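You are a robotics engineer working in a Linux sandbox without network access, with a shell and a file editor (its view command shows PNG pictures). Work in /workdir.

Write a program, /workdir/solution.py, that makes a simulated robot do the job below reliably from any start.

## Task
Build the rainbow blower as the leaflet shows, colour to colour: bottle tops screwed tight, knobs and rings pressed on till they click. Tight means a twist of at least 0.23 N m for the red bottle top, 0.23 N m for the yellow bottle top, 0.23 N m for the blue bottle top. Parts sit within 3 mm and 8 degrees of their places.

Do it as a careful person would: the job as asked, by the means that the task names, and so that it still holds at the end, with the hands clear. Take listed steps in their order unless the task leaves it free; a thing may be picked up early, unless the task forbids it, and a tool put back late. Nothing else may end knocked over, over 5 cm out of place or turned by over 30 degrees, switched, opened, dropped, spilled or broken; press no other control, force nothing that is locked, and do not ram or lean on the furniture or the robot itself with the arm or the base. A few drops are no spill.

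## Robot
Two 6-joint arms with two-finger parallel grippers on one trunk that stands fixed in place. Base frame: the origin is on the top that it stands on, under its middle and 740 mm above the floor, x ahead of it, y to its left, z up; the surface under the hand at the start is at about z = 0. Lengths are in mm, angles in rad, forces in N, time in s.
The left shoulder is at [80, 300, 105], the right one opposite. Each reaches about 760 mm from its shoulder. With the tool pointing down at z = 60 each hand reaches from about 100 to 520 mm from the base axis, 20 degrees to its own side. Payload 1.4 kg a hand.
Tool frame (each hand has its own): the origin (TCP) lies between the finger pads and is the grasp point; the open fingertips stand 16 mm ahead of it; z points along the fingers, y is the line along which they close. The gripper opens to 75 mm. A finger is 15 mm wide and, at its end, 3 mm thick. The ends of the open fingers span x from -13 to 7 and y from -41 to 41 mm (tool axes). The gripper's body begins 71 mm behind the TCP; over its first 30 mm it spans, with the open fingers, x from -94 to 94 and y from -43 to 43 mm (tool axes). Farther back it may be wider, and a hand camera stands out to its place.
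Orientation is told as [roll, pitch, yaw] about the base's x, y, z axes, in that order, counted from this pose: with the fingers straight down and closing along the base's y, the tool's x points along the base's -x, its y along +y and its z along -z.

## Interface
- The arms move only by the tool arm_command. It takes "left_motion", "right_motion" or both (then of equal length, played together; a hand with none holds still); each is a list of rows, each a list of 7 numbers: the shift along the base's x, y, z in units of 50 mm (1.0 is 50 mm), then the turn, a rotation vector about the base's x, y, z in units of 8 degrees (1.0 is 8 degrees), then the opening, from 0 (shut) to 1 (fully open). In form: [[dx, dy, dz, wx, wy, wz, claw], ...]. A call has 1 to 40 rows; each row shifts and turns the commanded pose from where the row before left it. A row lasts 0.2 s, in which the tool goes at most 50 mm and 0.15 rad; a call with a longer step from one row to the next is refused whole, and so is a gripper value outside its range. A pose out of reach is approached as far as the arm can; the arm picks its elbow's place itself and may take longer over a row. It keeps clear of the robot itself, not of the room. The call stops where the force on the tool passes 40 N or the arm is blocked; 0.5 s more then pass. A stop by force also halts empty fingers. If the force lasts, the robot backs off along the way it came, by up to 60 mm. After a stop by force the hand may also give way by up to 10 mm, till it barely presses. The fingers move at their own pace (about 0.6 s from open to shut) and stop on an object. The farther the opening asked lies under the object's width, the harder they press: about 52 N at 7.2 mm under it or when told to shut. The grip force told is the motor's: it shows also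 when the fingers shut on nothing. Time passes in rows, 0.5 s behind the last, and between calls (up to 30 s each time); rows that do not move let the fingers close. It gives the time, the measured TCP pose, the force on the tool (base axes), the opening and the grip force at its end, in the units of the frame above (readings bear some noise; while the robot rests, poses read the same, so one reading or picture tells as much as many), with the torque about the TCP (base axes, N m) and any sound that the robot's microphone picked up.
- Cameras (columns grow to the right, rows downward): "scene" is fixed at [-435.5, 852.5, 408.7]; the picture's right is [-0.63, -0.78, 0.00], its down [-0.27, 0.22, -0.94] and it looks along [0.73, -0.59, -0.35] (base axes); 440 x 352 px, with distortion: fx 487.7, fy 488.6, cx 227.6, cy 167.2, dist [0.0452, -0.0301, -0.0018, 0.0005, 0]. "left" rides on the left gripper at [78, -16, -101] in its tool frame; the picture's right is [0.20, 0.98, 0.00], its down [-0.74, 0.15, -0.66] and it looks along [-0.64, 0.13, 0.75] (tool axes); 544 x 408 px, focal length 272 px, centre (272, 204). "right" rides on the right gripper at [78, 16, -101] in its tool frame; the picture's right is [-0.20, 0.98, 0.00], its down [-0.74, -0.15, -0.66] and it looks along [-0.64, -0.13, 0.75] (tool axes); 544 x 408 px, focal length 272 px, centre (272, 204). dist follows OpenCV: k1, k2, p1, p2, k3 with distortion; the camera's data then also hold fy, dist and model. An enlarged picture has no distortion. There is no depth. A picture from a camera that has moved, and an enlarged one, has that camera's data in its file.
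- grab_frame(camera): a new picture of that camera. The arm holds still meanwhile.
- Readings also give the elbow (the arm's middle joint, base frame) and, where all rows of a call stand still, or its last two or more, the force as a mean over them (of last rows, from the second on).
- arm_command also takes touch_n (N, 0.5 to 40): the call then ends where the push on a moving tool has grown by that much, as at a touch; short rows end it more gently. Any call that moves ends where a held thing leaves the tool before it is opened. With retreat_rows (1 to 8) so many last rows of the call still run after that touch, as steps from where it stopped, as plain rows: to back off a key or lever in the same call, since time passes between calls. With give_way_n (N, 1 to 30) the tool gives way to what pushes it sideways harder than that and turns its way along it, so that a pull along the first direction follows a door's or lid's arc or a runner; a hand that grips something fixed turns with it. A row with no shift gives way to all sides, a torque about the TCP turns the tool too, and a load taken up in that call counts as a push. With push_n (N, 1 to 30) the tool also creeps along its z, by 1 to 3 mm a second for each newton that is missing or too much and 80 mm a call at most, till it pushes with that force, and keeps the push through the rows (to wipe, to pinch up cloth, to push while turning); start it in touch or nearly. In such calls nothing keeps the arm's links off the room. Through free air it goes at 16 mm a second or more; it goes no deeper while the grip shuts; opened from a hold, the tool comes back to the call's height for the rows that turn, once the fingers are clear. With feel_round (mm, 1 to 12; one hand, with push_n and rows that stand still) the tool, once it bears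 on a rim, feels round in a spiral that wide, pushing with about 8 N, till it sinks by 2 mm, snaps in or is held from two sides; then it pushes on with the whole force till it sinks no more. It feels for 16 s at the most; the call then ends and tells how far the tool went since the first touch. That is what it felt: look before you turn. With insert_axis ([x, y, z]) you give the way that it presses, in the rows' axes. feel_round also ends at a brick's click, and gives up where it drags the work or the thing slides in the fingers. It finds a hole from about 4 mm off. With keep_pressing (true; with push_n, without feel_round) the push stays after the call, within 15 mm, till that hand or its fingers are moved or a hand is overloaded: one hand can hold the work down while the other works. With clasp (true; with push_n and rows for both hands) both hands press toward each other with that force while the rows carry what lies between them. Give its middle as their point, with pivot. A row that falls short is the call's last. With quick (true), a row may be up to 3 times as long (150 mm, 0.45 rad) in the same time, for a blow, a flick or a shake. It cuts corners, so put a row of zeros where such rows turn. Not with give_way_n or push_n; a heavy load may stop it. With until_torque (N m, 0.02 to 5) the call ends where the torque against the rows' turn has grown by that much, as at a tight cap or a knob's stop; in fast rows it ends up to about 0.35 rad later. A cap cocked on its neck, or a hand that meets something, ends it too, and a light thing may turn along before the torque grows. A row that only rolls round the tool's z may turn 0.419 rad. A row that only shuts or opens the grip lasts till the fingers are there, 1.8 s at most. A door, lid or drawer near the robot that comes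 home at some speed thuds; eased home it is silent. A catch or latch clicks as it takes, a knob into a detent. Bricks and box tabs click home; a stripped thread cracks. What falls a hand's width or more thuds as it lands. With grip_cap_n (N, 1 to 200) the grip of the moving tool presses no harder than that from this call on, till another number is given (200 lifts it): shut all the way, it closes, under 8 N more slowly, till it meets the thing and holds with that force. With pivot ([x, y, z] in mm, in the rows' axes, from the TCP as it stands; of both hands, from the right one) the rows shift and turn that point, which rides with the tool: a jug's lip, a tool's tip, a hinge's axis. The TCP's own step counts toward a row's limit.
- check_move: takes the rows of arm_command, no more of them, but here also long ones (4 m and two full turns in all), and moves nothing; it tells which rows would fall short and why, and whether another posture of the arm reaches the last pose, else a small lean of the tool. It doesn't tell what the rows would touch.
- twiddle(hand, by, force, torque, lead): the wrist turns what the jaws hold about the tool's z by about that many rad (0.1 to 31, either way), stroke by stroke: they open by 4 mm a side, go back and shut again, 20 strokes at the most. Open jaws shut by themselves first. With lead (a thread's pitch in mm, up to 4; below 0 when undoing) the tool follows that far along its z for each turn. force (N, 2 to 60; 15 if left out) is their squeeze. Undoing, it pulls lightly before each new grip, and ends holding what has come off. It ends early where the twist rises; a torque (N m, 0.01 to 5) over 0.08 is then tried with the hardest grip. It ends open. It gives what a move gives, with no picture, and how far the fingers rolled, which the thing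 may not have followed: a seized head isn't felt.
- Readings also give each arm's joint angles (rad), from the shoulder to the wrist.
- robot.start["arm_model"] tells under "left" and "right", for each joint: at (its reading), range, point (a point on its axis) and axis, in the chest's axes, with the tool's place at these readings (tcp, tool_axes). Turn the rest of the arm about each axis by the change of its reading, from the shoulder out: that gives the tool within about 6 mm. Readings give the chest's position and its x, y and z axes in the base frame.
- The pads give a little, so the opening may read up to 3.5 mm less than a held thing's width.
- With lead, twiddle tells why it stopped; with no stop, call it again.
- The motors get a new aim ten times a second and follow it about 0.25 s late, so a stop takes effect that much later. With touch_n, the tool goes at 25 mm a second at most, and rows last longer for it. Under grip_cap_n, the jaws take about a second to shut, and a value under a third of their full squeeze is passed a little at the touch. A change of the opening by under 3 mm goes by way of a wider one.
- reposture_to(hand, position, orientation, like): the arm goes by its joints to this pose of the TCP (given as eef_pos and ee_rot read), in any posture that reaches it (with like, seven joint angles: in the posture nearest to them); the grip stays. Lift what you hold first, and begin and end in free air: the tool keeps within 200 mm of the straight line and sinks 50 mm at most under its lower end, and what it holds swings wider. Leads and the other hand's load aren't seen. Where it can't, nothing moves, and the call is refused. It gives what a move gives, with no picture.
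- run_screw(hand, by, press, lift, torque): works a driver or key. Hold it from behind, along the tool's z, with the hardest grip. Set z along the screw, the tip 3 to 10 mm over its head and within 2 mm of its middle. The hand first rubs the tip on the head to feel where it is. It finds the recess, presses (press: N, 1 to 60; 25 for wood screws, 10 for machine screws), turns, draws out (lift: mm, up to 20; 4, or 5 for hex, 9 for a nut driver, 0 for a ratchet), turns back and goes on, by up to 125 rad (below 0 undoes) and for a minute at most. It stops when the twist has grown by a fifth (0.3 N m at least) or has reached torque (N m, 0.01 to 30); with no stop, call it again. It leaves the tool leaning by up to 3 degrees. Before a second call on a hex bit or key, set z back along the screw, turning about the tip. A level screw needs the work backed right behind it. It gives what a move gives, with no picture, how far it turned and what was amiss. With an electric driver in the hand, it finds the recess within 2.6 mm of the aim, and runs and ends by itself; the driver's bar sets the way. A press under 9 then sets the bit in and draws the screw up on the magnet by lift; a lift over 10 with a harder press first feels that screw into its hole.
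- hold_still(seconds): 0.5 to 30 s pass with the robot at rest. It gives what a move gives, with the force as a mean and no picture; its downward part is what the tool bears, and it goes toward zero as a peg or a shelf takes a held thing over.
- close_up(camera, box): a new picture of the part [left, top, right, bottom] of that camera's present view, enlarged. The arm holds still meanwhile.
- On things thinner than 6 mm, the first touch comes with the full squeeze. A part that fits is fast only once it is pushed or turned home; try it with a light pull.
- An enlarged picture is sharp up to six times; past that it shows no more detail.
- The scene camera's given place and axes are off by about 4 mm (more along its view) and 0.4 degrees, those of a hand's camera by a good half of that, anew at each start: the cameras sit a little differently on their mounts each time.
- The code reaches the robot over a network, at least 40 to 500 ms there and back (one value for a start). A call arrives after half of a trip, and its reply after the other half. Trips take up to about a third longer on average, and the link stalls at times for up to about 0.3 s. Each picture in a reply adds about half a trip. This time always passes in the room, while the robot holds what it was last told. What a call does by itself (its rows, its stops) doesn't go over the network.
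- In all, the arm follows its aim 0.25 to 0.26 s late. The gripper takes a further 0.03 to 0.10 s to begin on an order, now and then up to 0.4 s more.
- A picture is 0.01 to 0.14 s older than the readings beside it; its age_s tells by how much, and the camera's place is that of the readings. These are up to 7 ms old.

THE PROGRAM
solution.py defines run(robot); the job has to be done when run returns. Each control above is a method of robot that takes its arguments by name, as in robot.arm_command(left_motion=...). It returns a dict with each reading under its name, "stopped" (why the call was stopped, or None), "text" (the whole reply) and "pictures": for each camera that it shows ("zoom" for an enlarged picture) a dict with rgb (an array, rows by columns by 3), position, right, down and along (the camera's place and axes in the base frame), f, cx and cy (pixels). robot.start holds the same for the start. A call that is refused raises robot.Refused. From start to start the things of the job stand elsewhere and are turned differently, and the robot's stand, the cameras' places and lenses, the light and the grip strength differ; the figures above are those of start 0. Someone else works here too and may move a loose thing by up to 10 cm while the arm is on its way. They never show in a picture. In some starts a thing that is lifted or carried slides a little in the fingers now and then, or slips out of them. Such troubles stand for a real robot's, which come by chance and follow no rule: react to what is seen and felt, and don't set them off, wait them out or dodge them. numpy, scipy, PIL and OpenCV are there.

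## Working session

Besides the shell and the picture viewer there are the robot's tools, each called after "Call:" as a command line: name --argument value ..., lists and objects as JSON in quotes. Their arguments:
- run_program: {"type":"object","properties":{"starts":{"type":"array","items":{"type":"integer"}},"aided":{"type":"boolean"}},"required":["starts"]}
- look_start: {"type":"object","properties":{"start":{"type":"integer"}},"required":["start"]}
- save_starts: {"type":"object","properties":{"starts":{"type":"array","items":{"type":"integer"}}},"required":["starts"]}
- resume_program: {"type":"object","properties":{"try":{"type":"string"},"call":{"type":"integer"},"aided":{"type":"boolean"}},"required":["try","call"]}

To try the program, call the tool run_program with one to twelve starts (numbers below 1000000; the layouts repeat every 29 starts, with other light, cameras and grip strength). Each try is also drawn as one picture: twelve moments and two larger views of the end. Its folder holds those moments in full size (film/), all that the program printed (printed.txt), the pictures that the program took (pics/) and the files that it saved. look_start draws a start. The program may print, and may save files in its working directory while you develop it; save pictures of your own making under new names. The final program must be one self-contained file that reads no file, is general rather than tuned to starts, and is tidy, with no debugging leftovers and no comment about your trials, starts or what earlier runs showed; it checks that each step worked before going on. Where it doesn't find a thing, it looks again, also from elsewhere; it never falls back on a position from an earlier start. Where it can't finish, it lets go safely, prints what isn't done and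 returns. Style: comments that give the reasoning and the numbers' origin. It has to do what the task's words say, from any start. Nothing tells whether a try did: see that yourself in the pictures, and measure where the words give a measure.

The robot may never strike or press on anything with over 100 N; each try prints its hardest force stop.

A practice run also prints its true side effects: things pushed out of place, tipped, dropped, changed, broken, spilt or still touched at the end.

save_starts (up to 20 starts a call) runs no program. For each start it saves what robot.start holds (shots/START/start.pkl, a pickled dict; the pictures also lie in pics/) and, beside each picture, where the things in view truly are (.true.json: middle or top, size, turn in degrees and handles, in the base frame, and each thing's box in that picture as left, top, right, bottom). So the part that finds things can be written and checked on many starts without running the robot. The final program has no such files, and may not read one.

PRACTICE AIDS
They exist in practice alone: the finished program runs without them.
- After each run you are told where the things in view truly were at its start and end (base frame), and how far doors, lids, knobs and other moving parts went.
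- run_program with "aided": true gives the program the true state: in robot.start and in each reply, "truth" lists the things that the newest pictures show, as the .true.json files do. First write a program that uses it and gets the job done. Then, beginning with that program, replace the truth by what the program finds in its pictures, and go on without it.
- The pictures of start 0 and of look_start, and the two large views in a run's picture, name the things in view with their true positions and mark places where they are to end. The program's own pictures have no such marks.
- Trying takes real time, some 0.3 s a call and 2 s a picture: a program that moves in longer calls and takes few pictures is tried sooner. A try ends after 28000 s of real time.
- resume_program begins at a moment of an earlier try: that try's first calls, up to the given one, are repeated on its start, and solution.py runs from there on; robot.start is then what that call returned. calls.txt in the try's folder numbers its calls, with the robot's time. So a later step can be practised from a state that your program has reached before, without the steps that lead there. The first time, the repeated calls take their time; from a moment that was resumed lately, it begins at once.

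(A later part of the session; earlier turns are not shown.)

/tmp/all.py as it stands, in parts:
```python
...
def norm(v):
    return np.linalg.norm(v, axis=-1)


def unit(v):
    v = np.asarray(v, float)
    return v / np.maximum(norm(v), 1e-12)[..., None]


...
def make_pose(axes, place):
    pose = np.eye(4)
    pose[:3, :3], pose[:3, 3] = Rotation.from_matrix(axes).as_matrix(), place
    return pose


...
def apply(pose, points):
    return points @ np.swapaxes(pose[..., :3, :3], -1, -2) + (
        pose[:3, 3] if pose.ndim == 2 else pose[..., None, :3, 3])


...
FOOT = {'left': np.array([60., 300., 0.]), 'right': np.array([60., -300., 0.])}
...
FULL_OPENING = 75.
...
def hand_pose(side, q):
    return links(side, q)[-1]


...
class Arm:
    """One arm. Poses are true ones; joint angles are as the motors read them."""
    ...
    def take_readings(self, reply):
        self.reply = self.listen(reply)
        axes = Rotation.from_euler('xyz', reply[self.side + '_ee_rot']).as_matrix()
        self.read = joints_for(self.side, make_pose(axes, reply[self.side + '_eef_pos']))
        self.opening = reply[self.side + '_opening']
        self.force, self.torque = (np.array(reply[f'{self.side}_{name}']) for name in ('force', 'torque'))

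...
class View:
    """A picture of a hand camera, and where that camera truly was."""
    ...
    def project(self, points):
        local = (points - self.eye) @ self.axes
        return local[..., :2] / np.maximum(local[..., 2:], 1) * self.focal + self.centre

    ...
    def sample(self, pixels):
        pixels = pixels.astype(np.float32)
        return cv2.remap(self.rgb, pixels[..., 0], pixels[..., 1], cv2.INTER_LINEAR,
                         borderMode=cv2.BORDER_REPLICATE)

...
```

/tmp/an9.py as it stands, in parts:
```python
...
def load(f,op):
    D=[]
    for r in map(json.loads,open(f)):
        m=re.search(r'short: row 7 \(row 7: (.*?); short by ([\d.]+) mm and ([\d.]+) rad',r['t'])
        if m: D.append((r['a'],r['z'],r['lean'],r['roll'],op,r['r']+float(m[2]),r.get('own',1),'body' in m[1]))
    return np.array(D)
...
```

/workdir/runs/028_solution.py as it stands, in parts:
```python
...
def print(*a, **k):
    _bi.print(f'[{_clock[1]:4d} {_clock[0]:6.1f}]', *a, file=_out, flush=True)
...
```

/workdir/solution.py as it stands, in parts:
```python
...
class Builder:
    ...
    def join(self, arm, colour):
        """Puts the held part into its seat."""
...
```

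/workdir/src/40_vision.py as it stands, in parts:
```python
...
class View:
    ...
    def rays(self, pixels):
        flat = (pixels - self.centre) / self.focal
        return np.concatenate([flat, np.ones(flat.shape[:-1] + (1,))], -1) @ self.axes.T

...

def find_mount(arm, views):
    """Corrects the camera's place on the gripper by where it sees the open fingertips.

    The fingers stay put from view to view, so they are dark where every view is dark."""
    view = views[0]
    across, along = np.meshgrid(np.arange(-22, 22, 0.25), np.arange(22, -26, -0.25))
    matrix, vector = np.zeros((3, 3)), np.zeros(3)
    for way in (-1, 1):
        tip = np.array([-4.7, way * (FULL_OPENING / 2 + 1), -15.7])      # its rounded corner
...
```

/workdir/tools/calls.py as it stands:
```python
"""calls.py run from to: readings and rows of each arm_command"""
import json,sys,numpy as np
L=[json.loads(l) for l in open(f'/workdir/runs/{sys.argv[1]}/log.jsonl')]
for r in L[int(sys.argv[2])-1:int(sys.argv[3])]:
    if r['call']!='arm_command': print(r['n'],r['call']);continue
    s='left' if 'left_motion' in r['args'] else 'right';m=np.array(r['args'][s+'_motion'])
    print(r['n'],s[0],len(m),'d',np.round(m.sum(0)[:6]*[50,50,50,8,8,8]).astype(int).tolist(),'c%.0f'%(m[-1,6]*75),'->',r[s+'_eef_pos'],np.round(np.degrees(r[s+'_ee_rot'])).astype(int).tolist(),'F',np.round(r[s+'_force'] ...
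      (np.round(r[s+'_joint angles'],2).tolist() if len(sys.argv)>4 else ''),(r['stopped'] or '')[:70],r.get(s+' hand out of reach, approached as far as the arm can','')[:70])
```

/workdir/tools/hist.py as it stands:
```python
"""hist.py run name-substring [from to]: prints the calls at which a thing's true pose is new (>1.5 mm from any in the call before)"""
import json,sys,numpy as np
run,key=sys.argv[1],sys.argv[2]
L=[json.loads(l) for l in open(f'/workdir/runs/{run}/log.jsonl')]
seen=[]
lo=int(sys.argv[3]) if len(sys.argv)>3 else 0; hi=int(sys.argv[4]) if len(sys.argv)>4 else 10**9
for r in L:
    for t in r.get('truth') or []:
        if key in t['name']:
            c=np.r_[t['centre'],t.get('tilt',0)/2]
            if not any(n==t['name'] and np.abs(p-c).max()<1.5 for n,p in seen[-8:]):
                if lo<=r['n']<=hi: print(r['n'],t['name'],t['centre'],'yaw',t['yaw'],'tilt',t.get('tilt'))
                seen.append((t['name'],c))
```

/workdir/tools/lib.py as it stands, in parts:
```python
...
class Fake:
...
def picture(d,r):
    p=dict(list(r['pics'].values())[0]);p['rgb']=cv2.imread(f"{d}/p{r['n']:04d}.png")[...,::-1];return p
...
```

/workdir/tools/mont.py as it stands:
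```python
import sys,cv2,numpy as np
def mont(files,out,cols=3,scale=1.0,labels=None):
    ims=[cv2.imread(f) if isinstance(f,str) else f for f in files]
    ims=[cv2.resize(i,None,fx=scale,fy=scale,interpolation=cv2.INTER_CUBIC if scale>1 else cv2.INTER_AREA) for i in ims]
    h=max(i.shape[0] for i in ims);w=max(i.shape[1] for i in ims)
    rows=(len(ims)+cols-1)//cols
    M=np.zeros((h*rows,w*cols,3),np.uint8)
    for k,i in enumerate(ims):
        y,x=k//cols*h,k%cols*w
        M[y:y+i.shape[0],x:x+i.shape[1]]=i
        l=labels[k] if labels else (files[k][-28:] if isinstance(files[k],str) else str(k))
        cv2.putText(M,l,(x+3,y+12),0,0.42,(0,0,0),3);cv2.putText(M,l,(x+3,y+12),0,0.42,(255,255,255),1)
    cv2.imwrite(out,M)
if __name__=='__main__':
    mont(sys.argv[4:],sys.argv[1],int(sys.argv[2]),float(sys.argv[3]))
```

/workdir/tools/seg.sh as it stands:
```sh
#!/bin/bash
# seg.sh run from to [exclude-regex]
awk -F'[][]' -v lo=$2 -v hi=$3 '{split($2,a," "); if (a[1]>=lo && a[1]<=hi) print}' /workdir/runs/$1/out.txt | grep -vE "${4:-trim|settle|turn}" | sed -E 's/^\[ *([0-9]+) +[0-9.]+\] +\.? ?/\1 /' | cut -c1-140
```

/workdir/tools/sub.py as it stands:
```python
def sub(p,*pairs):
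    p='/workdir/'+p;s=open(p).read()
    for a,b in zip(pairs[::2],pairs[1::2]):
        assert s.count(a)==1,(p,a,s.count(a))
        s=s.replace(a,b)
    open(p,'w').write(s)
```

```bash
cd /workdir && cat tools/lib.py | head -60; cat tools/rp.py | head -50
```

```text
import glob,json,pickle,sys
sys.path.insert(0,'/workdir/tools')
exec(compile(''.join(open(f).read() for f in sorted(glob.glob('/workdir/src/*.py'))),'/tmp/all.py','exec'))
open('/tmp/all.py','w').write(''.join(open(f).read() for f in sorted(glob.glob('/workdir/src/*.py'))))
from mont import mont
np.set_printoptions(precision=2,suppress=True,linewidth=170)
def note(*a): print('  .', *[np.round(x, 2).tolist() if isinstance(x, np.ndarray) else round(x, 2) if isinstance(x, float) else x for x in a])
class Fake:
    def __init__(s,start): s.start=start
def load_run(d):
    L=[json.loads(l) for l in open(d+'/log.jsonl')]
    return pickle.load(open(d+'/start.pkl','rb')),L
def picture(d,r):
    p=dict(list(r['pics'].values())[0]);p['rgb']=cv2.imread(f"{d}/p{r['n']:04d}.png")[...,::-1];return p
KIND={'tap knob':'knob','check valve':'valve','bottle top':'bottle','terry pad':'pad','clamp ring':'ring'}
def truth_things(T):
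    out=[]
    for t in T:
        n=t['name'];c=np.array(t['centre'])
        if n=='air box':
            out.append(Thing('box',None,shift(c[0],c[1],0)@about(Z,t['yaw']*DEG)@shift(-10,22,0)));continue
        for k,v in KIND.items():
            if n.endswith(k):
                th=Thing(v,COLOUR_NAMES.index(n.split()[0]) if v!='valve' else WHITE,shift(c[0],c[1],t['foot_top_z'][0]));th.t=t;out.append(th)
    return out
def all_truth(s,L):
    T={}
    for r in [s]+L:
        for t in r.get('truth') or []: T[(t['name'],tuple(t['centre']))]=t
    return list(T.values())
def draw(view,things,k=1,others=None):
    im=cv2.resize(np.uint8(np.clip(view.rgb[...,::-1],0,255)),None,fx=k,fy=k,interpolation=cv2.INTER_CUBIC)
    cv2.drawContours(im,cv2.findContours(cv2.resize(np.uint8(view.hand),None,fx=k,fy=k),cv2.RETR_LIST,cv2.CHAIN_APPROX_SIMPLE)[0],-1,(255,0,255),1)
    for t in things:
        P=outline(view,t,view.near(t,things if others is None else others))[0]
        for u in view.project(apply(t.pose,P)): cv2.circle(im,tuple(np.int32((u+.5)*k)),0 if k<2 else 1,(0,255,0),-1)
        if len(P): cv2.putText(im,t.kind,tuple(np.int32(view.project(t.place)*k)),0,.4,(255,255,255))
    return im
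def replay(d):
    s,L=load_run(d);A={k:Arm(Fake(s),k) for k in FOOT};V=[];whole={}
    for r in L:
        if 'left_eef_pos' in r:
            for a in A.values(): a.take_readings(r)
        if r['call'] in('grab_frame','close_up'):
            side=r['args']['camera']
            v=View(A[side],picture(d,r),whole[side] if r['call']=='close_up' else None);v.n=r['n'];v.truth=r.get('truth');V.append(v)
            if r['call']=='grab_frame': whole[side]=v
    return s,L,A,V
"""exec this; B = rerun('016_start12', N) replays the logged replies into that run's own program till call N has been answered."""
import json,pickle,cv2,sys,glob,os,numpy as np
sys.path.insert(0,'/workdir/tools')
from mont import mont
np.set_printoptions(precision=2,suppress=True,linewidth=170)
class Stop(BaseException): pass
class Replay:
    class Refused(Exception): pass
    def __init__(s,d,N): s.d=d;s.N=N;s.start=pickle.load(open(d+'/start.pkl','rb'));s.L=[json.loads(l) for l in open(d+'/log.jsonl')];s.i=0;s.T={}
    def __getattr__(s,name):
        def call(**k):
            if s.i>=s.N: raise Stop()
            r=dict(s.L[s.i]);s.i+=1
            assert r['call']==name,(s.i,r['call'],name)
            r['pictures']={c:dict(p,rgb=cv2.imread(f"{s.d}/p{r['n']:04d}.png")[...,::-1]) for c,p in r['pics'].items()}
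            return r
        return call
def rerun(run,N,src=None,loud=10**9):
    text=open(src or f'/workdir/runs/{run[:3]}_solution.py').read().split('# ---- development only')[0]
    G=globals();R=Replay('/workdir/runs/'+run,N)
    def note(*a):
        if R.i>=loud: print(R.i,'.',*[np.round(x,2).tolist() if isinstance(x,np.ndarray) else round(x,2) if isinstance(x,float) else x for x in a])
    G['note']=note;open('/tmp/rp_src.py','w').write(text)
    exec(compile(text.replace("print('STEP'","note('STEP'").replace("print('TROUBLE'","note('TROUBLE'"),'/tmp/rp_src.py','exec'),G)
    seen=[];init=G['View'].__init__
    def keep(s,*a,**k): init(s,*a,**k);s.n=R.i;seen.append(s);del seen[:-40]
    G['View'].__init__=keep
    B=G['Builder'](R)
    try: B.build()
    except Stop: pass
    B.seen={v.n:v for v in seen};B.R=R
    return B
def draw(view,things,k=1,others=None):
    im=cv2.resize(np.uint8(np.clip(view.rgb[...,::-1],0,255)),None,fx=k,fy=k,interpolation=cv2.INTER_CUBIC)
    cv2.drawContours(im,cv2.findContours(cv2.resize(np.uint8(view.hand),None,fx=k,fy=k),cv2.RETR_LIST,cv2.CHAIN_APPROX_SIMPLE)[0],-1,(255,0,255),1)
    for t in things:
        P=outline(view,t,view.near(t,things if others is None else others))[0]
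        for u in view.project(apply(t.pose,P)): cv2.circle(im,tuple(np.int32((u+.5)*k)),1,(0,255,0),-1)
    return im
def truth(R,n):
    return {(t['name'],i):t for i,t in enumerate(R.L[n-1].get('truth') or [])}
```

```bash
cd /workdir && cat > /tmp/mnt.py <<'E'
exec(open('/workdir/tools/lib.py').read())
def survey_views(d):
    s=pickle.load(open(d+'/start.pkl','rb')); L=[]
    for l in open(d+'/log.jsonl'):
        L.append(json.loads(l))
        if len(L)>=40: break
    A={k:Arm(Fake(s),k) for k in FOOT}
    V={k:[View(A[k],s['pictures'][k])] for k in FOOT}
    for r in L:
        if 'left_eef_pos' in r:
            for a in A.values(): a.take_readings(r)
        if r['call']=='grab_frame':
            k=r['args']['camera']; V[k].append(View(A[k],picture(d,r)))
    return A,V
def panels(arm,views):
    view=views[0]; out=[]
    across, along = np.meshgrid(np.arange(-22, 22, 0.25), np.arange(22, -26, -0.25))
    for way in (-1,1):
        tip = np.array([-4.7, way * (FULL_OPENING / 2 + 1), -15.7])
        end, root = view.project(apply(view.hand_pose, np.array([tip, tip + [0, 2 * way, 20]])))
        up = unit(end - root)
        pixels = end + across[..., None] * [-up[1], up[0]] + along[..., None] * up
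        levels = np.array([v.sample(pixels)[..., 1] / v.mat for v in views])
        level = levels.max(0)
        limit = (np.median(level[:20]) + np.percentile(level[-30:], 10)) / 2
        numbers = cv2.connectedComponents(np.uint8(level < limit))[1]
        finger = numbers == np.bincount(numbers[-1], numbers[-1] > 0).argmax()
        row = np.argmax(finger.sum(1) >= 10); col=int(np.flatnonzero(finger[row + 8]).mean())
        print(way,'limit',limit,'row',row,'col',col,'bg',np.median(level[:20]),'dark',np.percentile(level[-30:], 10), 'w16',finger[row+16].sum())
        for im in (level,np.median(levels,0),levels[0]):
            im=cv2.cvtColor(np.uint8(np.clip(im*110,0,255)),cv2.COLOR_GRAY2BGR)
            cv2.circle(im,(col,int(row)),2,(0,0,255),-1); cv2.circle(im,(88,88),2,(0,255,0),-1); out.append(im)
    return np.hstack(out)
if __name__=='__main__':
    rows=[]
    for d,side in (('028_start44','left'),('028_start44','right'),('028_start41','left'),('028_start48','left')):
        A,V=survey_views('/workdir/runs/'+d); print(d,side,len(V[side]),[v.opening for v in V[side]])
        rows.append(panels(A[side],V[side]))
    cv2.imwrite('/workdir/view/a.png',np.vstack(rows))
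E
timeout 200 python3 /tmp/mnt.py
```

```text
028_start44 left 11 [75.2, 75.2, 75.2, 75.2, 75.2, 75.2, 75.2, 75.2, 75.2, 75.2, 75.2]
-1 limit 1.3413713 row 47 col 124 bg 2.0831459 dark 0.5995967 w16 9
1 limit 1.0869937 row 81 col 96 bg 1.6326237 dark 0.54136366 w16 46
028_start44 right 11 [74.8, 74.8, 74.8, 74.8, 74.8, 74.8, 74.8, 74.8, 74.8, 74.8, 74.8]
-1 limit 0.988224 row 67 col 80 bg 1.4747 dark 0.5017481 w16 46
1 limit 0.97971547 row 71 col 120 bg 1.3779163 dark 0.58151466 w16 35
028_start41 left 11 [75.1, 75.1, 75.1, 75.1, 75.1, 75.1, 75.1, 75.1, 75.1, 75.1, 75.1]
-1 limit 1.0522803 row 79 col 91 bg 1.5489845 dark 0.55557615 w16 34
1 limit 0.9286336 row 77 col 73 bg 1.366506 dark 0.49076113 w16 39
028_start48 left 11 [75.2, 75.2, 75.2, 75.2, 75.2, 75.2, 75.2, 75.2, 75.2, 75.2, 75.2]
-1 limit 1.0362822 row 101 col 86 bg 1.4959652 dark 0.57659906 w16 35
1 limit 0.93279827 row 109 col 92 bg 1.368422 dark 0.4971745 w16 43
```

View /workdir/view/a.png

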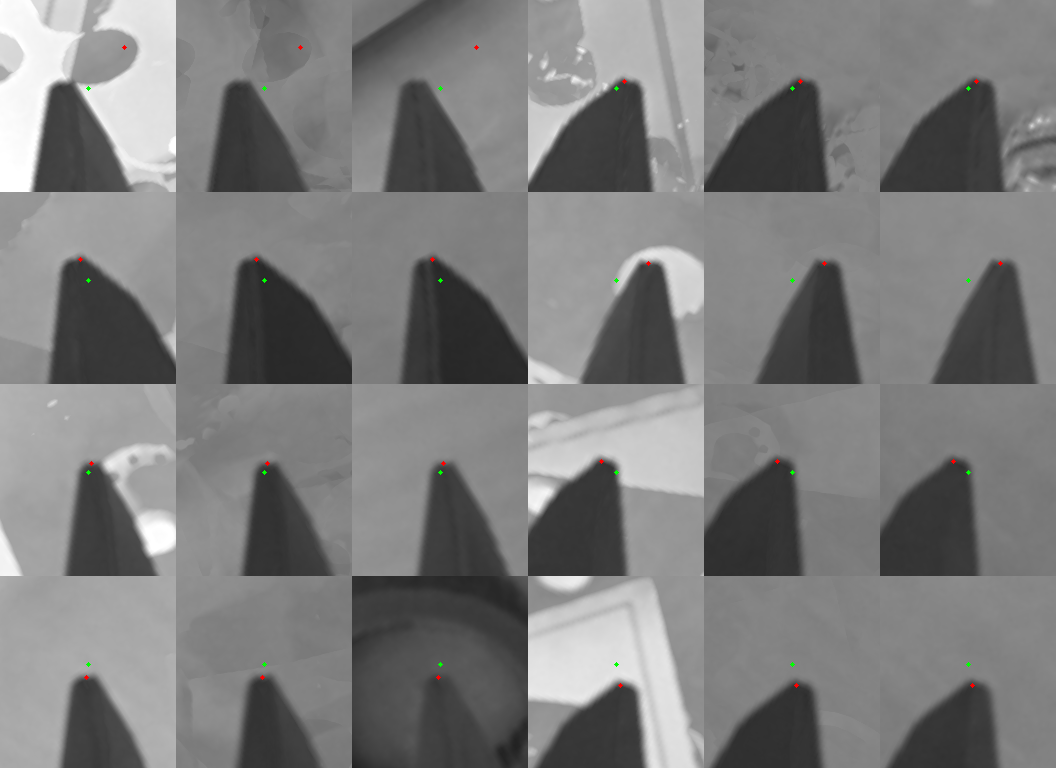

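```bash
cd /workdir && cat > /tmp/mnt2.py <<'E'
__name__='x'
exec(open('/tmp/mnt.py').read())
import inspect,re
src=open('/workdir/src/40_vision.py').read(); src=src[src.index('def find_mount'):]
F={}
for name,expr in (('max','levels.max(0)'),('p50','np.median(levels,0)'),('p70','np.percentile(levels,70,axis=0)')):
    g=dict(globals()); exec(src.replace('levels.max(0)',expr).replace('< 12','< 99'),g); F[name]=g['find_mount']
R=[]
for d in sorted(glob.glob('/workdir/runs/0[12][0-9]_start*')):
    try:
        A,V=survey_views(d)
    except Exception as e: continue
    for k in FOOT:
        if len(V[k])!=11: continue
        row=[]
        for n,f in F.items():
            A[k].mount=A[k].told_mount; f(A[k],V[k]); row.append(A[k].mount[:3,3]-A[k].told_mount[:3,3])
        R.append(row)
        if max(norm(row[0]-row[1]),norm(row[2]-row[1]))>0.9 or min(norm(np.array(row)))==0 or norm(row[1])>8: print(d[-12:],k,*row)
R=np.array(R);print(len(R))
for i,n in enumerate(F): print(n,'mean',R[:,i].mean(0),'sd',R[:,i].std(0),'maxnorm',norm(R[:,i]).max(),'vs p50',np.median(R[:,i]-R[:,1],0),np.percentile(norm(R[:,i]-R[:,1]),90))
E
timeout 550 python3 /tmp/mnt2.py
```

```text
/011_start10 left [10.2   2.45 -8.43] [ 0.22  3.34 -0.95] [0. 0. 0.]
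/011_start10 right [-5.64  6.11 -5.4 ] [0. 0. 0.] [0. 0. 0.]
/011_start12 left [0. 0. 0.] [0. 0. 0.] [-14.87   0.05  15.13]
/011_start12 right [0. 0. 0.] [0. 0. 0.] [0. 0. 0.]
s/011_start3 left [0. 0. 0.] [  0.06 -10.6   -2.42] [-5.56 -5.52 -6.75]
s/011_start3 right [0. 0. 0.] [0. 0. 0.] [0. 0. 0.]
s/011_start4 left [0. 0. 0.] [0. 0. 0.] [0. 0. 0.]
s/011_start4 right [0. 0. 0.] [0. 0. 0.] [0. 0. 0.]
s/011_start7 left [0. 0. 0.] [0. 0. 0.] [0. 0. 0.]
s/011_start7 right [0. 0. 0.] [0. 0. 0.] [  7.37  -0.89 -19.35]
/021_start14 right [-0.96 -0.09  1.24] [0. 0. 0.] [-0.87 -0.08  1.26]
s/021_start9 right [-8.57 -1.    4.84] [-8.59 -1.11  4.83] [-8.59 -1.11  4.83]
/023_start14 right [-1.1  -0.12  1.38] [0. 0. 0.] [-0.87 -0.08  1.26]
s/023_start9 right [-8.43 -1.08  4.67] [-8.59 -1.11  4.83] [-8.59 -1.11  4.83]
s/027_start9 right [-8.43 -1.08  4.67] [-8.59 -1.11  4.83] [-8.54 -1.09  4.65]
/028_start44 left [-3.79 -4.55 10.25] [ 3.59  1.46 -2.86] [ 3.68  1.42 -2.74]
188
max mean [ 0.36 -0.    0.37] sd [2.57 1.68 2.82] maxnorm 13.457742914655851 vs p50 [ 0.    0.   -0.01] 0.3832558924048401
p50 mean [ 0.37 -0.05  0.38] sd [2.43 1.77 2.68] maxnorm 10.870193723010903 vs p50 [0. 0. 0.] 0.0
p70 mean [ 0.28 -0.04  0.37] sd [2.76 1.64 3.27] maxnorm 21.217516194141464 vs p50 [0. 0. 0.] 0.2689099461959458
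```

```bash
cd /workdir && python3 - <<'E'
exec(open('tools/sub.py').read())
s=open('src/40_vision.py').read()
i=s.index('def find_mount')
s=s[:i]+'''def find_fingertip(views, end, root):
    """The pixel of a fingertip that should show at end, its finger coming from root; or None.

    The fingers stay put from view to view while the background changes, so they are dark where
    most views are. The window has four samples to a pixel."""
    across, along = np.meshgrid(np.arange(-22, 22, 0.25), np.arange(22, -26, -0.25))
    up = unit(end - root)
    pixels = end + across[..., None] * [-up[1], up[0]] + along[..., None] * up
    levels = [view.sample(pixels)[..., 1] / view.mat for view in views]
    for level in np.percentile(levels, (70, 50, 100), axis=0):
        limit = (np.median(level[:20]) + np.percentile(level[-30:], 10)) / 2
        numbers = cv2.connectedComponents(np.uint8(level < limit))[1]
        finger = numbers == np.bincount(numbers[-1], numbers[-1] > 0).argmax()
        widths = finger.sum(1) / 4
        row = np.argmax(widths >= 2.5)     # the tip's own width
        # Something dark that adjoins the tip would spoil its even taper.
        if 4 < row < len(finger) - 48 and 6 < widths[row + 16] < 15 and np.diff(widths[row:row + 48]).min() > -0.6:
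            note('tip', row, widths[row + 16])
            return pixels[row, int(np.flatnonzero(finger[row + 8]).mean())]
    return None


def find_mount(arm, views):
    """Corrects the camera's place on the gripper by where it sees the open fingertips."""
    view, matrix, vector = views[0], np.zeros((3, 3)), np.zeros(3)
    for way in (-1, 1):
        tip = np.array([-4.7, way * (FULL_OPENING / 2 + 1), -15.7])      # its rounded corner
        line = apply(view.hand_pose, np.array([tip, tip + [0, 2 * way, 20]]))
        pixel = find_fingertip(views, *view.project(line))
        if pixel is None:
            return
        ray = unit(view.rays(pixel) @ view.hand_pose[:3, :3])
        square = np.eye(3) - np.outer(ray, ray)
        matrix += square
        vector += square @ tip
    place = np.linalg.solve(matrix, vector)
    if norm(place - arm.mount[:3, 3]) < 15:    # over four times the mount's usual error
        arm.mount = make_pose(arm.mount[:3, :3], place)


'''
open('src/40_vision.py','w').write(s)
E
cat > /tmp/mnt3.py <<'E'
__name__='x'
exec(open('/tmp/mnt.py').read())
old=open('/tmp/src_027/40_vision.py').read(); old=old[old.index('def find_mount'):]
g=dict(globals()); exec(old,g)
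N=[]
def note(*a): N.append(a[1:])
R=[]
for d in sorted(glob.glob('/workdir/runs/0[12][0-9]_start*')):
    if '/011' in d: continue
    try: A,V=survey_views(d)
    except Exception as e: continue
    for k in FOOT:
        if len(V[k])!=11: continue
        row=[]
        for f in (g['find_mount'],find_mount):
            A[k].mount=A[k].told_mount; f(A[k],V[k]); row.append(A[k].mount[:3,3]-A[k].told_mount[:3,3])
        R.append(row)
        if norm(row[0]-row[1])>0.7 or min(norm(np.array(row)))==0: print(d[-12:],k,*row)
N=np.array(N);print(len(R),N.min(0),N.max(0),np.percentile(N,[5,50,95],axis=0))
E
timeout 550 python3 /tmp/mnt3.py
```

```text
/028_start44 left [-3.79 -4.55 10.25] [ 3.68  1.42 -2.74]
178 [55.    8.25] [119.    12.25] [[ 69.     8.25]
 [ 81.    10.  ]
 [102.    11.75]]
```

```bash
cd /workdir && python3 tools/ends.py runs/028_start* 2>&1 | tail -14; for d in runs/028_start*; do echo "$d: snaps $(grep -a -o '"heard": "[^"]*"' $d/log.jsonl | sort | uniq -c | tr '\n' ' ' | tr -s ' ') $(grep -a 'is tight' $d/out.txt | sed -E 's/.*tight: ([0-9.]+) N m after ([0-9]+).*/\1@\2/' | tr '\n' ' ')"; done | cut -c1-220
```

```text
028_start43 {'yellow': '732/0.53', 'blue': '734/0.55', 'red': '729/0.53'} worst xy,z,tilt [1.4 0.  0. ]
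    red terry pad [ 63.2 112.    0. ]
    yellow terry pad [135.2 112.    0. ]
    blue terry pad [132.8 112.    0. ]
    red bottle top [107.1  51.   90. ]
    red clamp ring [120.4 108.    0. ]
    yellow bottle top [157.2  35.    0. ]
    yellow clamp ring [222.6 108.    0. ]
    blue bottle top [196.5  35.    0. ]
    blue clamp ring [ 68. 108.   0.]
028_start44 {} worst xy,z,tilt [222.6 112.   90. ]
028_start45 {'red': '735/0.48', 'blue': '733/0.5', 'yellow': '730/0.48'} worst xy,z,tilt [1.4 0.  0. ]
028_start48 {'yellow': '726/0.55', 'blue': '734/0.47', 'red': '733/0.5'} worst xy,z,tilt [1.3 0.  0. ]
028_start50 {'red': '732/0.6', 'yellow': '729/0.47', 'blue': '727/0.47'} worst xy,z,tilt [1. 0. 0.]
runs/028_start29: snaps  6 "heard": "snap"  0.49@740 0.48@731 0.47@738 
runs/028_start30: snaps  6 "heard": "snap"  0.53@732 0.51@733 0.66@728 
runs/028_start32: snaps  6 "heard": "snap"  0.49@733 0.59@731 0.48@730 
runs/028_start33: snaps  6 "heard": "snap"  0.47@731 0.53@733 0.51@734 
runs/028_start36: snaps  6 "heard": "snap"  0.49@733 0.48@732 0.57@734 
runs/028_start41: snaps  6 "heard": "snap"  0.49@730 0.47@732 0.52@733 
runs/028_start42: snaps  6 "heard": "snap"  0.68@736 0.51@736 0.53@732 
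runs/028_start43: snaps  6 "heard": "snap"  0.53@732 0.55@734 0.53@729 
runs/028_start44: snaps  3 "heard": "snap"  
runs/028_start45: snaps  6 "heard": "snap"  0.48@735 0.50@733 0.48@730 
runs/028_start48: snaps  1 "heard": "pop" 7 "heard": "snap"  0.55@726 0.47@734 0.50@733 
runs/028_start50: snaps  6 "heard": "snap"  0.60@732 0.47@729 0.47@727 
```

```bash
cd /workdir && for s in 41 45 48; do grep -a -n TROUBLE runs/028_start$s/out.txt | cut -c1-150; done; n=$(grep -a TROUBLE runs/028_start48/out.txt | head -1 | cut -c2-5); tools/seg.sh 028_start48 $((n-22)) $((n+22)) 'face|trim|sight'; python3 tools/calls.py 028_start48 $((n-9)) $((n+1)) | cut -c1-200
```

```text
316:[ 242  380.8] TROUBLE blue valve: the right hand is held up short of its aim
557:[ 498  832.6] TROUBLE red bottle: the red bottle top is not where it was
573:[ 518  865.5] TROUBLE red bottle: the air box was not where it had been
573:[ 578  885.4] TROUBLE red pad: the red terry pad is not where it was
652:[ 656  974.9] TROUBLE blue ring: the right hand is held up short of its aim
671:[ 708  985.5] TROUBLE blue ring: the blue clamp ring has not clicked, or has come loose again
686 box 0.82 177 [0.11, 0.2, 1.4, 0.02, 0.09, 0.02]
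686 off [-0.25, -1.07, 101.43] 0.16
687 settle [-1.72, 0.27, 3.92]
689 settle [-0.2, -0.3, -4.04]
690 settle [1.09, -0.16, 4.34]
692 settle [0.72, 0.35, -5.8]
693 settle [-1.49, -0.04, -1.92]
695 lower [-0.15, -0.37, 96.28] [-0.6, 1.4, -0.8] False
696 lower [0.94, 0.62, 93.24] [1.6, -2.5, -0.1] False
697 lower [1.22, 0.66, 93.62] [2.5, -4.1, 3.6] False
698 lower [1.64, 0.2, 94.22] [4.5, -6.1, 6.2] False
699 relax  [0.9, -0.6, 1.0] nd): it sank and bears again, or is held from
700 felt [2.22, 0.77, 78.42] [-1.1, 0.7, 0.1] False
700 lower [2.26, 0.93, 2.78] [-1.1, 0.7, 0.1] False
701 lower [2.61, 0.99, 2.72] [1.7, -2.5, 3.2] False
702 lower [2.8, 0.82, 2.82] [1.5, -2.9, 4.9] False
703 lower [2.9, 0.82, 2.93] [1.6, -1.5, 5.9] False
704 lower [2.77, 1.07, 2.68] [0.1, -0.6, 6.2] False
705 lower [2.59, 1.31, 1.46] [0.4, 0.6, 5.4] True
708 TROUBLE blue ring: the blue clamp ring has not clicked, or has come loose again
710 regrip 2.98 right 15
713 box 0.73 389 [-0.29, 1.08, 1.15, -0.15, 0.29, -0.41]
715 settle [-2.06, -0.91, -0.61]
716 box 0.71 372 [0.45, 1.13, 1.86, -0.03, 0.23, 0.16]
718 settle [-0.67, -0.04, 2.21]
720 settle [0.26, 0.15, -1.39]
721 gripped 59.0 [-0.05, -0.01, -1.42]
721 lower [0.49, 0.29, -1.54] [2.2, 1.5, 0.2] False
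722 lower [-0.02, 0.52, 0.18] [3.0, 1.9, 4.5] True
726 box 0.72 391 [-0.35, -1.25, 1.4, -0.22, 0.29, -0.12]
727 confirm [-0.22, 0.53, -1.29] 0.91
727 STEP ring yellow
727 choose 5.3 right 15 [134.35, -34.24, 0.07] None
699 l 2 d [0, 0, 0, 0, 0, 0] c0 -> [342.7, -125.5, 147.3] [0, -37, -61] F [1, -1, 1] op 59.0  stopped in row 2 (left hand): it sank and bears again, or is held from 
700 reposture_to
701 l 4 d [0, 0, -5, 0, 0, 0] c0 -> [342.8, -125.7, 146.6] [0, -37, -61] F [2, -2, 3] op 59.0   
702 l 4 d [0, 0, -4, 0, 0, 0] c0 -> [342.5, -125.8, 146.3] [0, -38, -61] F [2, -3, 5] op 59.0   
703 l 4 d [0, 0, -4, 0, 0, 0] c0 -> [342.4, -125.7, 146.2] [0, -38, -61] F [2, -2, 6] op 59.0   
704 l 4 d [0, 0, -4, 0, 0, 0] c0 -> [342.5, -125.4, 145.9] [0, -38, -61] F [0, -1, 6] op 59.0   
705 l 4 d [0, 0, -4, 0, 0, 0] c0 -> [342.6, -125.0, 144.9] [0, -39, -61] F [0, 1, 5] op 59.0   
706 reposture_to
707 l 2 d [0, 0, 0, 0, 0, 0] c74 -> [342.6, -124.7, 146.0] [0, -39, -61] F [0, -1, 2] op 74.1   
708 l 2 d [1, -1, 34, 0, 0, 0] c74 -> [344.0, -125.1, 182.1] [0, -39, -61] F [-3, 4, -4] op 74.1   
709 reposture_to
```

```bash
cd /workdir && for n in $(grep -a TROUBLE runs/028_start41/out.txt | cut -c2-5); do echo "--- $n"; tools/seg.sh 028_start41 $((n-14)) $((n+8)) 'face|trim|turn' | grep -v -E 'sight.* 0\.[0-5][0-9]? ' ; done | cut -c1-150
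```

```text
--- 242
228 lower [-0.47, -1.6, 8.41] [0.8, -0.3, 1.6] False
229 lower [0.2, -0.97, 4.48] [-0.1, -0.5, 1.3] False
230 lower [-0.31, -1.64, 0.66] [-0.9, -1.1, 0.0] False
231 lower [-0.53, -2.47, 0.87] [0.5, -0.5, 4.7] False
231 lower [-0.37, -2.47, 2.44] [0.5, -0.5, 4.7] False
235 box 0.87 503 [-0.25, 0.03, 1.66, -0.12, -0.26, 0.04]
236 sight check valve 0.97 116 [-0.02, -0.11, 1.81, -0.26, -0.38, -0.0]
236 confirm [-0.13, 0.18, 0.14] 0.18
236 STEP valve blue
236 choose 7.84 right 38 [92.23, 183.07, -0.03] None
238 moved check valve [-0.97, 10.4, -0.36] 0.84 78
239 sight check valve 0.97 191 [0.97, -1.91, 0.25, -0.43, -0.25, -0.0]
240 relax short [0.9, 0.6, 1.6] 
241 settle [-2.44, 5.22, -17.16]
242 TROUBLE blue valve: the right hand is held up short of its aim
245 choose 9.08 left 0 [92.22, 191.56, -0.0] None
249 sight check valve 0.87 191 [1.38, -10.28, 0.05, 0.38, 0.3, -0.0]
250 settle [1.71, -0.65, 2.88]
--- 498
488 The blue bottle top is tight: 0.47 N m after 732 degrees.
492 box 0.75 340 [-1.14, -2.04, 1.9, -0.05, 0.12, 0.05]
493 sight blue bottle top 1.0 136 [0.23, 0.52, 0.33, -0.24, 0.22, -0.0]
493 confirm [-0.16, -0.5, -1.76] 0.22
493 STEP bottle red
493 choose 8.73 left 38 [532.96, 231.75, -0.33] None
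498 TROUBLE red bottle: the red bottle top is not where it was
500 peek left 96.83 [0.0, 0.22, 1.41, 1.17, -0.0, 0.0]
502 box 0.0 0 [0.0, 0.0, 0.0, 0.0, 0.0, 0.0]
503 anyhow red bottle top [(2.14, 79, 18), (2.13, 79, 18), (2.13, 79, 18), (2.13, 79, 18)] 1.0 [[0.58, 0.79, 0.2], [438.2, 107.32, 17.68]]
503 choose 10.02 left 45 [438.2, 107.32, 17.68] None
506 sight red bottle top 1.0 116 [-2.16, -4.21, -1.49, -0.51, 0.46, -0.33]
--- 518
506 sight red bottle top 1.0 116 [-2.16, -4.21, -1.49, -0.51, 0.46, -0.33]
507 settle [0.52, 0.84, 0.0]
509 sight red bottle top 1.0 116 [0.45, 0.27, -0.32, -0.04, 0.05, -0.08]
510 settle [-0.22, -0.02, -0.27]
511 gripped 51.2 [0.14, 0.47, -0.41]
515 sight red bottle top 1.0 96 [2.04, 1.82, -0.71, 1.16, -1.88, 0.03]
515 box 0.96 52 [-1.53, -4.65, 1.04, -0.17, -0.14, 0.92]
516 peek left 22.7 [-1.4, 0.22, 1.41, 1.17, 0.0, 0.0]
518 box 0.66 272 [0.15, 1.17, 1.4, -0.76, -0.04, -0.32]
518 TROUBLE red bottle: the air box was not where it had been
524 sight red bottle top 1.0 96 [-0.33, 0.52, 0.04, 0.09, 0.21, 0.0]
525 settle [-0.55, -0.92, -0.39]
525 lower [0.55, 0.92, 6.46] [1.6, -1.0, 0.3] False
526 lower [0.05, 0.89, 3.1] [0.3, 1.1, 3.3] False
```

```bash
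cd /workdir && python3 tools/hist.py 028_start41 'red bottle' | head -20; python3 tools/calls.py 028_start41 492 500 | cut -c1-200; ls runs/028_start41/p049*.png runs/028_start41/p050*.png; grep -a -n -i "moved\|someone" runs/028_start41/printed.txt | head
```

```text
1 red bottle top [531.0, 233.0, 42.0] yaw 67.0 tilt 0
495 red bottle top [492.0, 181.0, 46.0] yaw -149.0 tilt 126
496 red bottle top [463.0, 141.0, 25.0] yaw 115.0 tilt 82
497 red bottle top [461.0, 139.0, 24.0] yaw 104.0 tilt 79
511 red bottle top [461.0, 137.0, 23.0] yaw 101.0 tilt 77
512 red bottle top [459.0, 137.0, 37.0] yaw 104.0 tilt 77
513 red bottle top [305.0, -143.0, 124.0] yaw 20.0 tilt 1
516 red bottle top [306.0, -145.0, 173.0] yaw 20.0 tilt 2
517 red bottle top [132.0, -39.0, 132.0] yaw -43.0 tilt 26
521 red bottle top [132.0, -39.0, 163.0] yaw -43.0 tilt 25
522 red bottle top [159.0, 28.0, 65.0] yaw -61.0 tilt 1
525 red bottle top [160.0, 32.0, 45.0] yaw -62.0 tilt 0
526 red bottle top [160.0, 32.0, 42.0] yaw -62.0 tilt 0
541 red bottle top [159.0, 30.0, 65.0] yaw -62.0 tilt 1
542 red bottle top [304.0, -150.0, 119.0] yaw 13.0 tilt 1
545 red bottle top [304.0, -149.0, 112.0] yaw 13.0 tilt 1
548 red bottle top [302.0, -146.0, 94.0] yaw 13.0 tilt 1
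552 red bottle top [302.0, -147.0, 89.0] yaw 13.0 tilt 1
553 red bottle top [303.0, -148.0, 86.0] yaw 13.0 tilt 1
554 red bottle top [303.0, -148.0, 83.0] yaw 13.0 tilt 0
492 grab_frame
493 close_up
494 r 13 d [144, -178, 14, -9, 9, -69] c73 -> [234.0, -299.9, 160.8] [0, 0, 1] F [-2, 0, -1] op 73.4   
495 l 9 d [289, -69, -51, -4, -40, -12] c73 -> [523.6, 234.0, 116.3] [0, -41, -12] F [-1, 0, 1] op 73.1   
496 grab_frame
497 close_up
498 l 3 d [0, 0, 49, 0, 0, 0] c73 -> [525.7, 234.2, 164.9] [0, -41, -12] F [-3, 1, -2] op 73.1   
499 reposture_to
500 reposture_to
runs/028_start41/p0492.png
runs/028_start41/p0493.png
runs/028_start41/p0496.png
runs/028_start41/p0497.png
runs/028_start41/p0502.png
runs/028_start41/p0503.png
runs/028_start41/p0505.png
runs/028_start41/p0506.png
runs/028_start41/p0508.png
runs/028_start41/p0509.png
```

```bash
cd /workdir && cat > tools/final.py <<'E'
"""Builds the final solution.py: src without the development notes; reports leftovers."""
import ast, glob, re, sys, collections
text=''.join(open(f).read() for f in sorted(glob.glob('/workdir/src/*.py')))
text=''.join(l for l in text.splitlines(True) if not re.match(r'\s*note\(',l)).replace('TROUBLE ','')
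text=text.rstrip('\n')+'\n'
out=sys.argv[1] if len(sys.argv)>1 else '/workdir/solution.py'
open(out,'w').write(text)
tree=ast.parse(text); L=text.splitlines()
print(len(L),'lines; over 100:',sum(len(l)>100 for l in L),'over 105:',sum(len(l)>105 for l in L),'over 110:',sum(len(l)>110 for l in L))
assert 'note(' not in text
loads=collections.Counter(n.id for n in ast.walk(tree) if isinstance(n,ast.Name) and isinstance(n.ctx,ast.Load))
attrs=collections.Counter(n.attr for n in ast.walk(tree) if isinstance(n,ast.Attribute) and isinstance(n.ctx,ast.Load))
for n in ast.walk(tree):
    if isinstance(n,(ast.FunctionDef,ast.ClassDef)) and not loads[n.name] and not attrs[n.name] and not n.name.startswith('__') and n.name!='run': print('unused def',n.name)
    if isinstance(n,ast.Attribute) and isinstance(n.ctx,ast.Store) and not attrs[n.attr]: print('unused attr',n.attr,n.lineno)
    if isinstance(n,ast.FunctionDef):
        ld={m.id for m in ast.walk(n) if isinstance(m,ast.Name) and isinstance(m.ctx,ast.Load)}
        for m in ast.walk(n):
            if isinstance(m,ast.Name) and isinstance(m.ctx,ast.Store) and m.id not in ld and not m.id.startswith('_'): print('unused local',n.name,m.id,m.lineno)
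        for a in n.args.args:
            if a.arg not in ld and a.arg!='self' and not a.arg.startswith('_'): print('unused arg',n.name,a.arg)
for n in tree.body:
    for m in ast.walk(n) if isinstance(n,ast.Assign) else ():
        if isinstance(m,ast.Name) and isinstance(m.ctx,ast.Store) and not loads[m.id]: print('unused global',m.id)
    if isinstance(n,(ast.Import,ast.ImportFrom)):
        for a in n.names:
            if not loads[(a.asname or a.name)]: print('unused import',a.name)
for i,l in enumerate(L):
    if l!=l.rstrip(): print('trailing',i+1)
    if re.match(r'(def|class) |# -{20}',l) and i and L[i-1]=='' and L[i-2]!='': print('one blank before',i+1)
    if i>2 and l==L[i-1]==L[i-2]=='': print('three blanks',i+1)
E
python3 tools/final.py /tmp/final.py; awk 'length>110 {print FILENAME":"FNR": "$0}' src/*.py | grep -v 'note(' 
```

```text
2256 lines; over 100: 133 over 105: 52 over 110: 23
unused def wrap
unused local sight_box guess 1289
unused local strays count 1370
one blank before 41
src/40_vision.py:299:                 step = np.linalg.solve(matrix + prior + np.outer(spin, spin), vector + prior @ np.r_[gap(thing.pose, guess), -swell])
src/40_vision.py:303:         self.certainty = matrix[:6, :6] - np.outer(matrix[6, :6], matrix[6, :6]) / (matrix[6, 6] + prior[6, 6])
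src/40_vision.py:449:         if 4 < row < len(finger) - 48 and 6 < widths[row + 16] < 15 and np.diff(widths[row:row + 48]).min() > -0.6:
src/50_world.py:40:     prior = 1 / np.concatenate([ERROR_SIZE] * len(arms) + [[1e3, 1e3, m.height_doubt, 10] for m in marks]) ** 2
src/50_world.py:44:         vector = -prior * np.concatenate([arm.error for arm in arms] + [m.state * [0, 0, 1, 0] for m in marks])
src/50_world.py:126:     return [Solid(pose @ shift(z=(foot + top) / 2), (radius, (top - foot) / 2)) for radius, foot, top in stack]
src/50_world.py:230:         self.furniture = [Solid(shift(400, y, 0), (900, 100, 900)) for y in (sides.min() - 100, sides.max() + 100)]
src/50_world.py:236:                          if 0 < plan[row, column, X] < 700 and sides.min() + 50 < plan[row, column, Y] < sides.max() - 50])
src/50_world.py:238:             lines = [(slope, np.median(foot[:, X] - slope * foot[:, Y])) for slope in np.arange(-0.3, 0.3, 0.01)]
src/50_world.py:242:             self.furniture.append(Solid(shift(x + slope * ends.mean(), ends.mean()) @ about(Z, -np.arctan(slope))
src/50_world.py:243:                                         @ about(Y, 15 * DEG) @ shift(60, 0, 130), (62, np.ptp(ends) / 2 + 20, 155)))
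src/50_world.py:244:         wood = share(lambda a, b, _: (a > 0.15) & (a < 0.7) & (b < -0.25) & (b > -1) & (b > -2.6 * a), 21.) > 0.55
src/50_world.py:276:         fit = Fit([view], box, self.others(view, self.box, *fixed), [5, 5, 3, 0.01, 0.01, 0.03], (10, 6, 3, 2))
src/50_world.py:389:                     ((*spot_anyhow(zoom, part, patch, self.others(zoom), self.levels(zoom, part, patch)), part)
src/60_plan.py:42:     riders = [finger, finger * [1, -1, 1, 1], HAND_BALLS, [(-84, 17 * side, 108, 22), (-48, 9 * side, 110, 14)]]
src/60_plan.py:45:     groups_ = ((hand, np.vstack(riders)), (pitch, LINK_BALLS[2]), (fore, LINK_BALLS[1]), (upper, LINK_BALLS[0]))
src/60_plan.py:132:                 cost[a, b] = cost[b, a] = cost[a, b] + 5 * short ** 2 + 1e5 * (room < np.minimum(wanted, 6)).any()
src/60_plan.py:150:             cost[fit] = (np.where(room > 1.5, 16 / np.clip(room, 1, 12), np.inf) + 0.15 / np.minimum(slack[fit], 0.25)
src/60_plan.py:172:         begin = np.isfinite(self.stances(arm, pose, grasp, FULL_OPENING, without, lift)[1]) & (spans > 40 * DEG)
src/60_plan.py:182:         cost = norm(places[:, :2] - near[:2]) / 5 - np.minimum(room, 60) + np.maximum(abs(reach - 320) - 100, 0)
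src/70_build.py:35:           for way, turn in sorted(((way, turn) for way in (0, -4, 4, -8, 8) for turn in (0, -12, 12, -24, 24)),
src/70_build.py:210:         return cheapest(take._replace(cost=take.cost + self.puts(take.arm, part, take.grasp, goal, joining)[1].min())
src/70_build.py:546:                 off = inverse(place) @ (inverse(self.world.box.pose) @ part.pose if part.seat is None else part.seat)
```

```bash
cd /workdir && cp -r src /tmp/src_pretidy && awk 'length>100 {print FILENAME":"FNR": "$0}' src/[0-4]*.py | grep -v 'note(' | sed 's/^src\///'; grep -n "wrap(" src/*.py tools/*.py | head -5
```

```text
20_arm.py:7: ERROR_SIZE = np.r_[np.array([0.5, 0.8, 0.8, 4, 2, 2, 0.5, 0.3]) * DEG, 1.5, 1.5, 2.5, 0.3 * DEG, 1 * DEG,
20_arm.py:34:         self.clicked = False               # the catch of the part in hand has taken, and still holds
20_arm.py:54:         self.force, self.torque = (np.array(reply[f'{self.side}_{name}']) for name in ('force', 'torque'))
20_arm.py:72:         return shift(*read.T) @ about(X, error[..., 11]) @ about(Y, error[..., 12]) @ shift(*-true.T)
20_arm.py:106:         """Sends joint commands as rows, split where too long for one, then rest rows that stand still.
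20_arm.py:110:         commands = [self.command] + [row for a, b in zip(ends, ends[1:]) for row in self.rows_between(a, b)]
20_arm.py:118:                 self.take_readings(self.robot.arm_command(**{self.side + '_motion': rows}, **options))
20_arm.py:129:             if feeling or self.short:      # the robot has moved its command, and doesn't tell where to
20_arm.py:149:         """Under load the soft arm is up to 30 mm from its command, and springs there once it is free."""
20_arm.py:156:         """Joint commands along a straight line in joint space, a safe tenth under a row's limits."""
20_arm.py:164:         self.play(np.repeat(corners, 2, axis=0))       # a row's pause keeps each corner from being cut
20_arm.py:184:         path = self.joints_at(np.array([nudge(start, step * k / count) for k in range(1, count + 1)]))
20_arm.py:198:             self.follow([self.read + np.linalg.solve((there - here).T, aim[:2] - here) @ trials[1:]])
20_arm.py:207:             if not tries_left or self.short or (abs(miss[Z]) < height_within and norm(miss[:2]) < 4):
30_things.py:62:             tubes = [(x, BOX_MIDDLE[Y], 0, BOX_HALF[Y], 0, BOX_TOP - 0.3, DULL) for x in (-75, 0, 75)]
30_things.py:84:         return self.at(self.pose @ shift(z=self.tubes[:, 4].min() + self.tubes[:, 5].max()) @ about(Y, np.pi))
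30_things.py:95:         thing.tubes = self.tubes[self.tubes[:, 6] != DULL] + margin * np.array([0, 0, -1, 1, -1, 1, 0])
30_things.py:118:         """Its pose when tipped by that angle towards a heading, resting on a place under its middle."""
30_things.py:123:         """For each ray from the eye: how far it runs to the thing (or inf), and the colour there."""
30_things.py:134:         run = np.where((wall > 0) & (run <= np.minimum(leave, closest + wall)) & (run > 0), run, np.inf)
40_vision.py:5: MAT_TINT = np.array([-0.22, 0.])      # log(red / green), log(blue / green) of the mat in white light
40_vision.py:26:     cast_a, cast_b = np.clip(np.array([np.median(a[mat]), np.median(b[mat])]) - MAT_TINT, -0.15, 0.15)
40_vision.py:36:         # The camera's told place and the hand's reading agree within 1.5 mm, unless the arm has crept on.
40_vision.py:122:         pixels = self.project(place * [1, 1, 0] + np.vstack([CIRCLE * (radius + 8), CIRCLE * (radius + 25)]))
40_vision.py:150:         if thing.colour == WHITE and tilt(thing.pose) > 20 * DEG:      # its sides no longer mirror the mat
40_vision.py:159:         low, high, step = low - 0.15 * (high - low), high + 0.15 * (high - low), (high - low).max() / 44
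40_vision.py:203:             turn = np.linspace(0, 2 * np.pi, int(np.clip(2 * np.pi * radius * per_mm, 24, 100)), False)
40_vision.py:205:                 points += list(np.c_[x + radius * np.cos(turn), y + radius * np.sin(turn), z + 0 * turn])
40_vision.py:211:                 for z in np.linspace(foot, top, int(np.clip((top - foot) * per_mm / 2, 2, 16)) + 2)[1:-1]:
40_vision.py:218:     normals = unit(view.project(apply(thing.pose, points + 0.05 * ways)) - pixels)[:, ::-1] * [1, -1]
40_vision.py:239:         paint[colours == colour] = np.clip(view.strength(profile[colours == colour], colour), -0.3, 0.3)
40_vision.py:249:         profile = view.sample(pixels[:, None] + (offsets[:, None] + steps)[..., None] * normals[:, None])
40_vision.py:278:                     offsets, found = find_edges(view, pixels, normals, colours, round(reach * zoom ** 2))
40_vision.py:290:                     slope = np.c_[normals, -(normals * local[:, :2]).sum(1) / local[:, Z]] @ view.axes.T
40_vision.py:299:                 step = np.linalg.solve(matrix + prior + np.outer(spin, spin), vector + prior @ np.r_[gap(thing.pose, guess), -swell])
40_vision.py:303:         self.certainty = matrix[:6, :6] - np.outer(matrix[6, :6], matrix[6, :6]) / (matrix[6, 6] + prior[6, 6])
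40_vision.py:328:                 if 0.6 < across / (2 * thing.radius) < 1.45 and (level or view.on_mat(place, thing.radius)):
40_vision.py:338:                         fitted.append((match.score + fit.support - abs(thing.place[Z] - level) / slack / 5,
40_vision.py:367:     return uneven, (facing > 0.5 and middle < -0.28) or (facing < -0.5 and middle > -0.15 and uneven < 0.07)
40_vision.py:403:             ray, sunk = seen.middle - view.eye, (level - seen.lowest) * (abs(level - seen.lowest) < 12)
40_vision.py:404:             rated.append((worth + likelihood(view, seen, level), shift(*ray * sunk / ray[Z]) @ seen.pose))
40_vision.py:407:     shown = Match(view, part.at(pose), others).shown       # many poses suit a part that is half hidden
40_vision.py:430:     return [guess.pose for guess in sorted(guesses, key=lambda guess: -Match(view, guess, others).score)]
40_vision.py:449:         if 4 < row < len(finger) - 48 and 6 < widths[row + 16] < 15 and np.diff(widths[row:row + 48]).min() > -0.6:
src/00_head.py:111:def wrap(angle):
```

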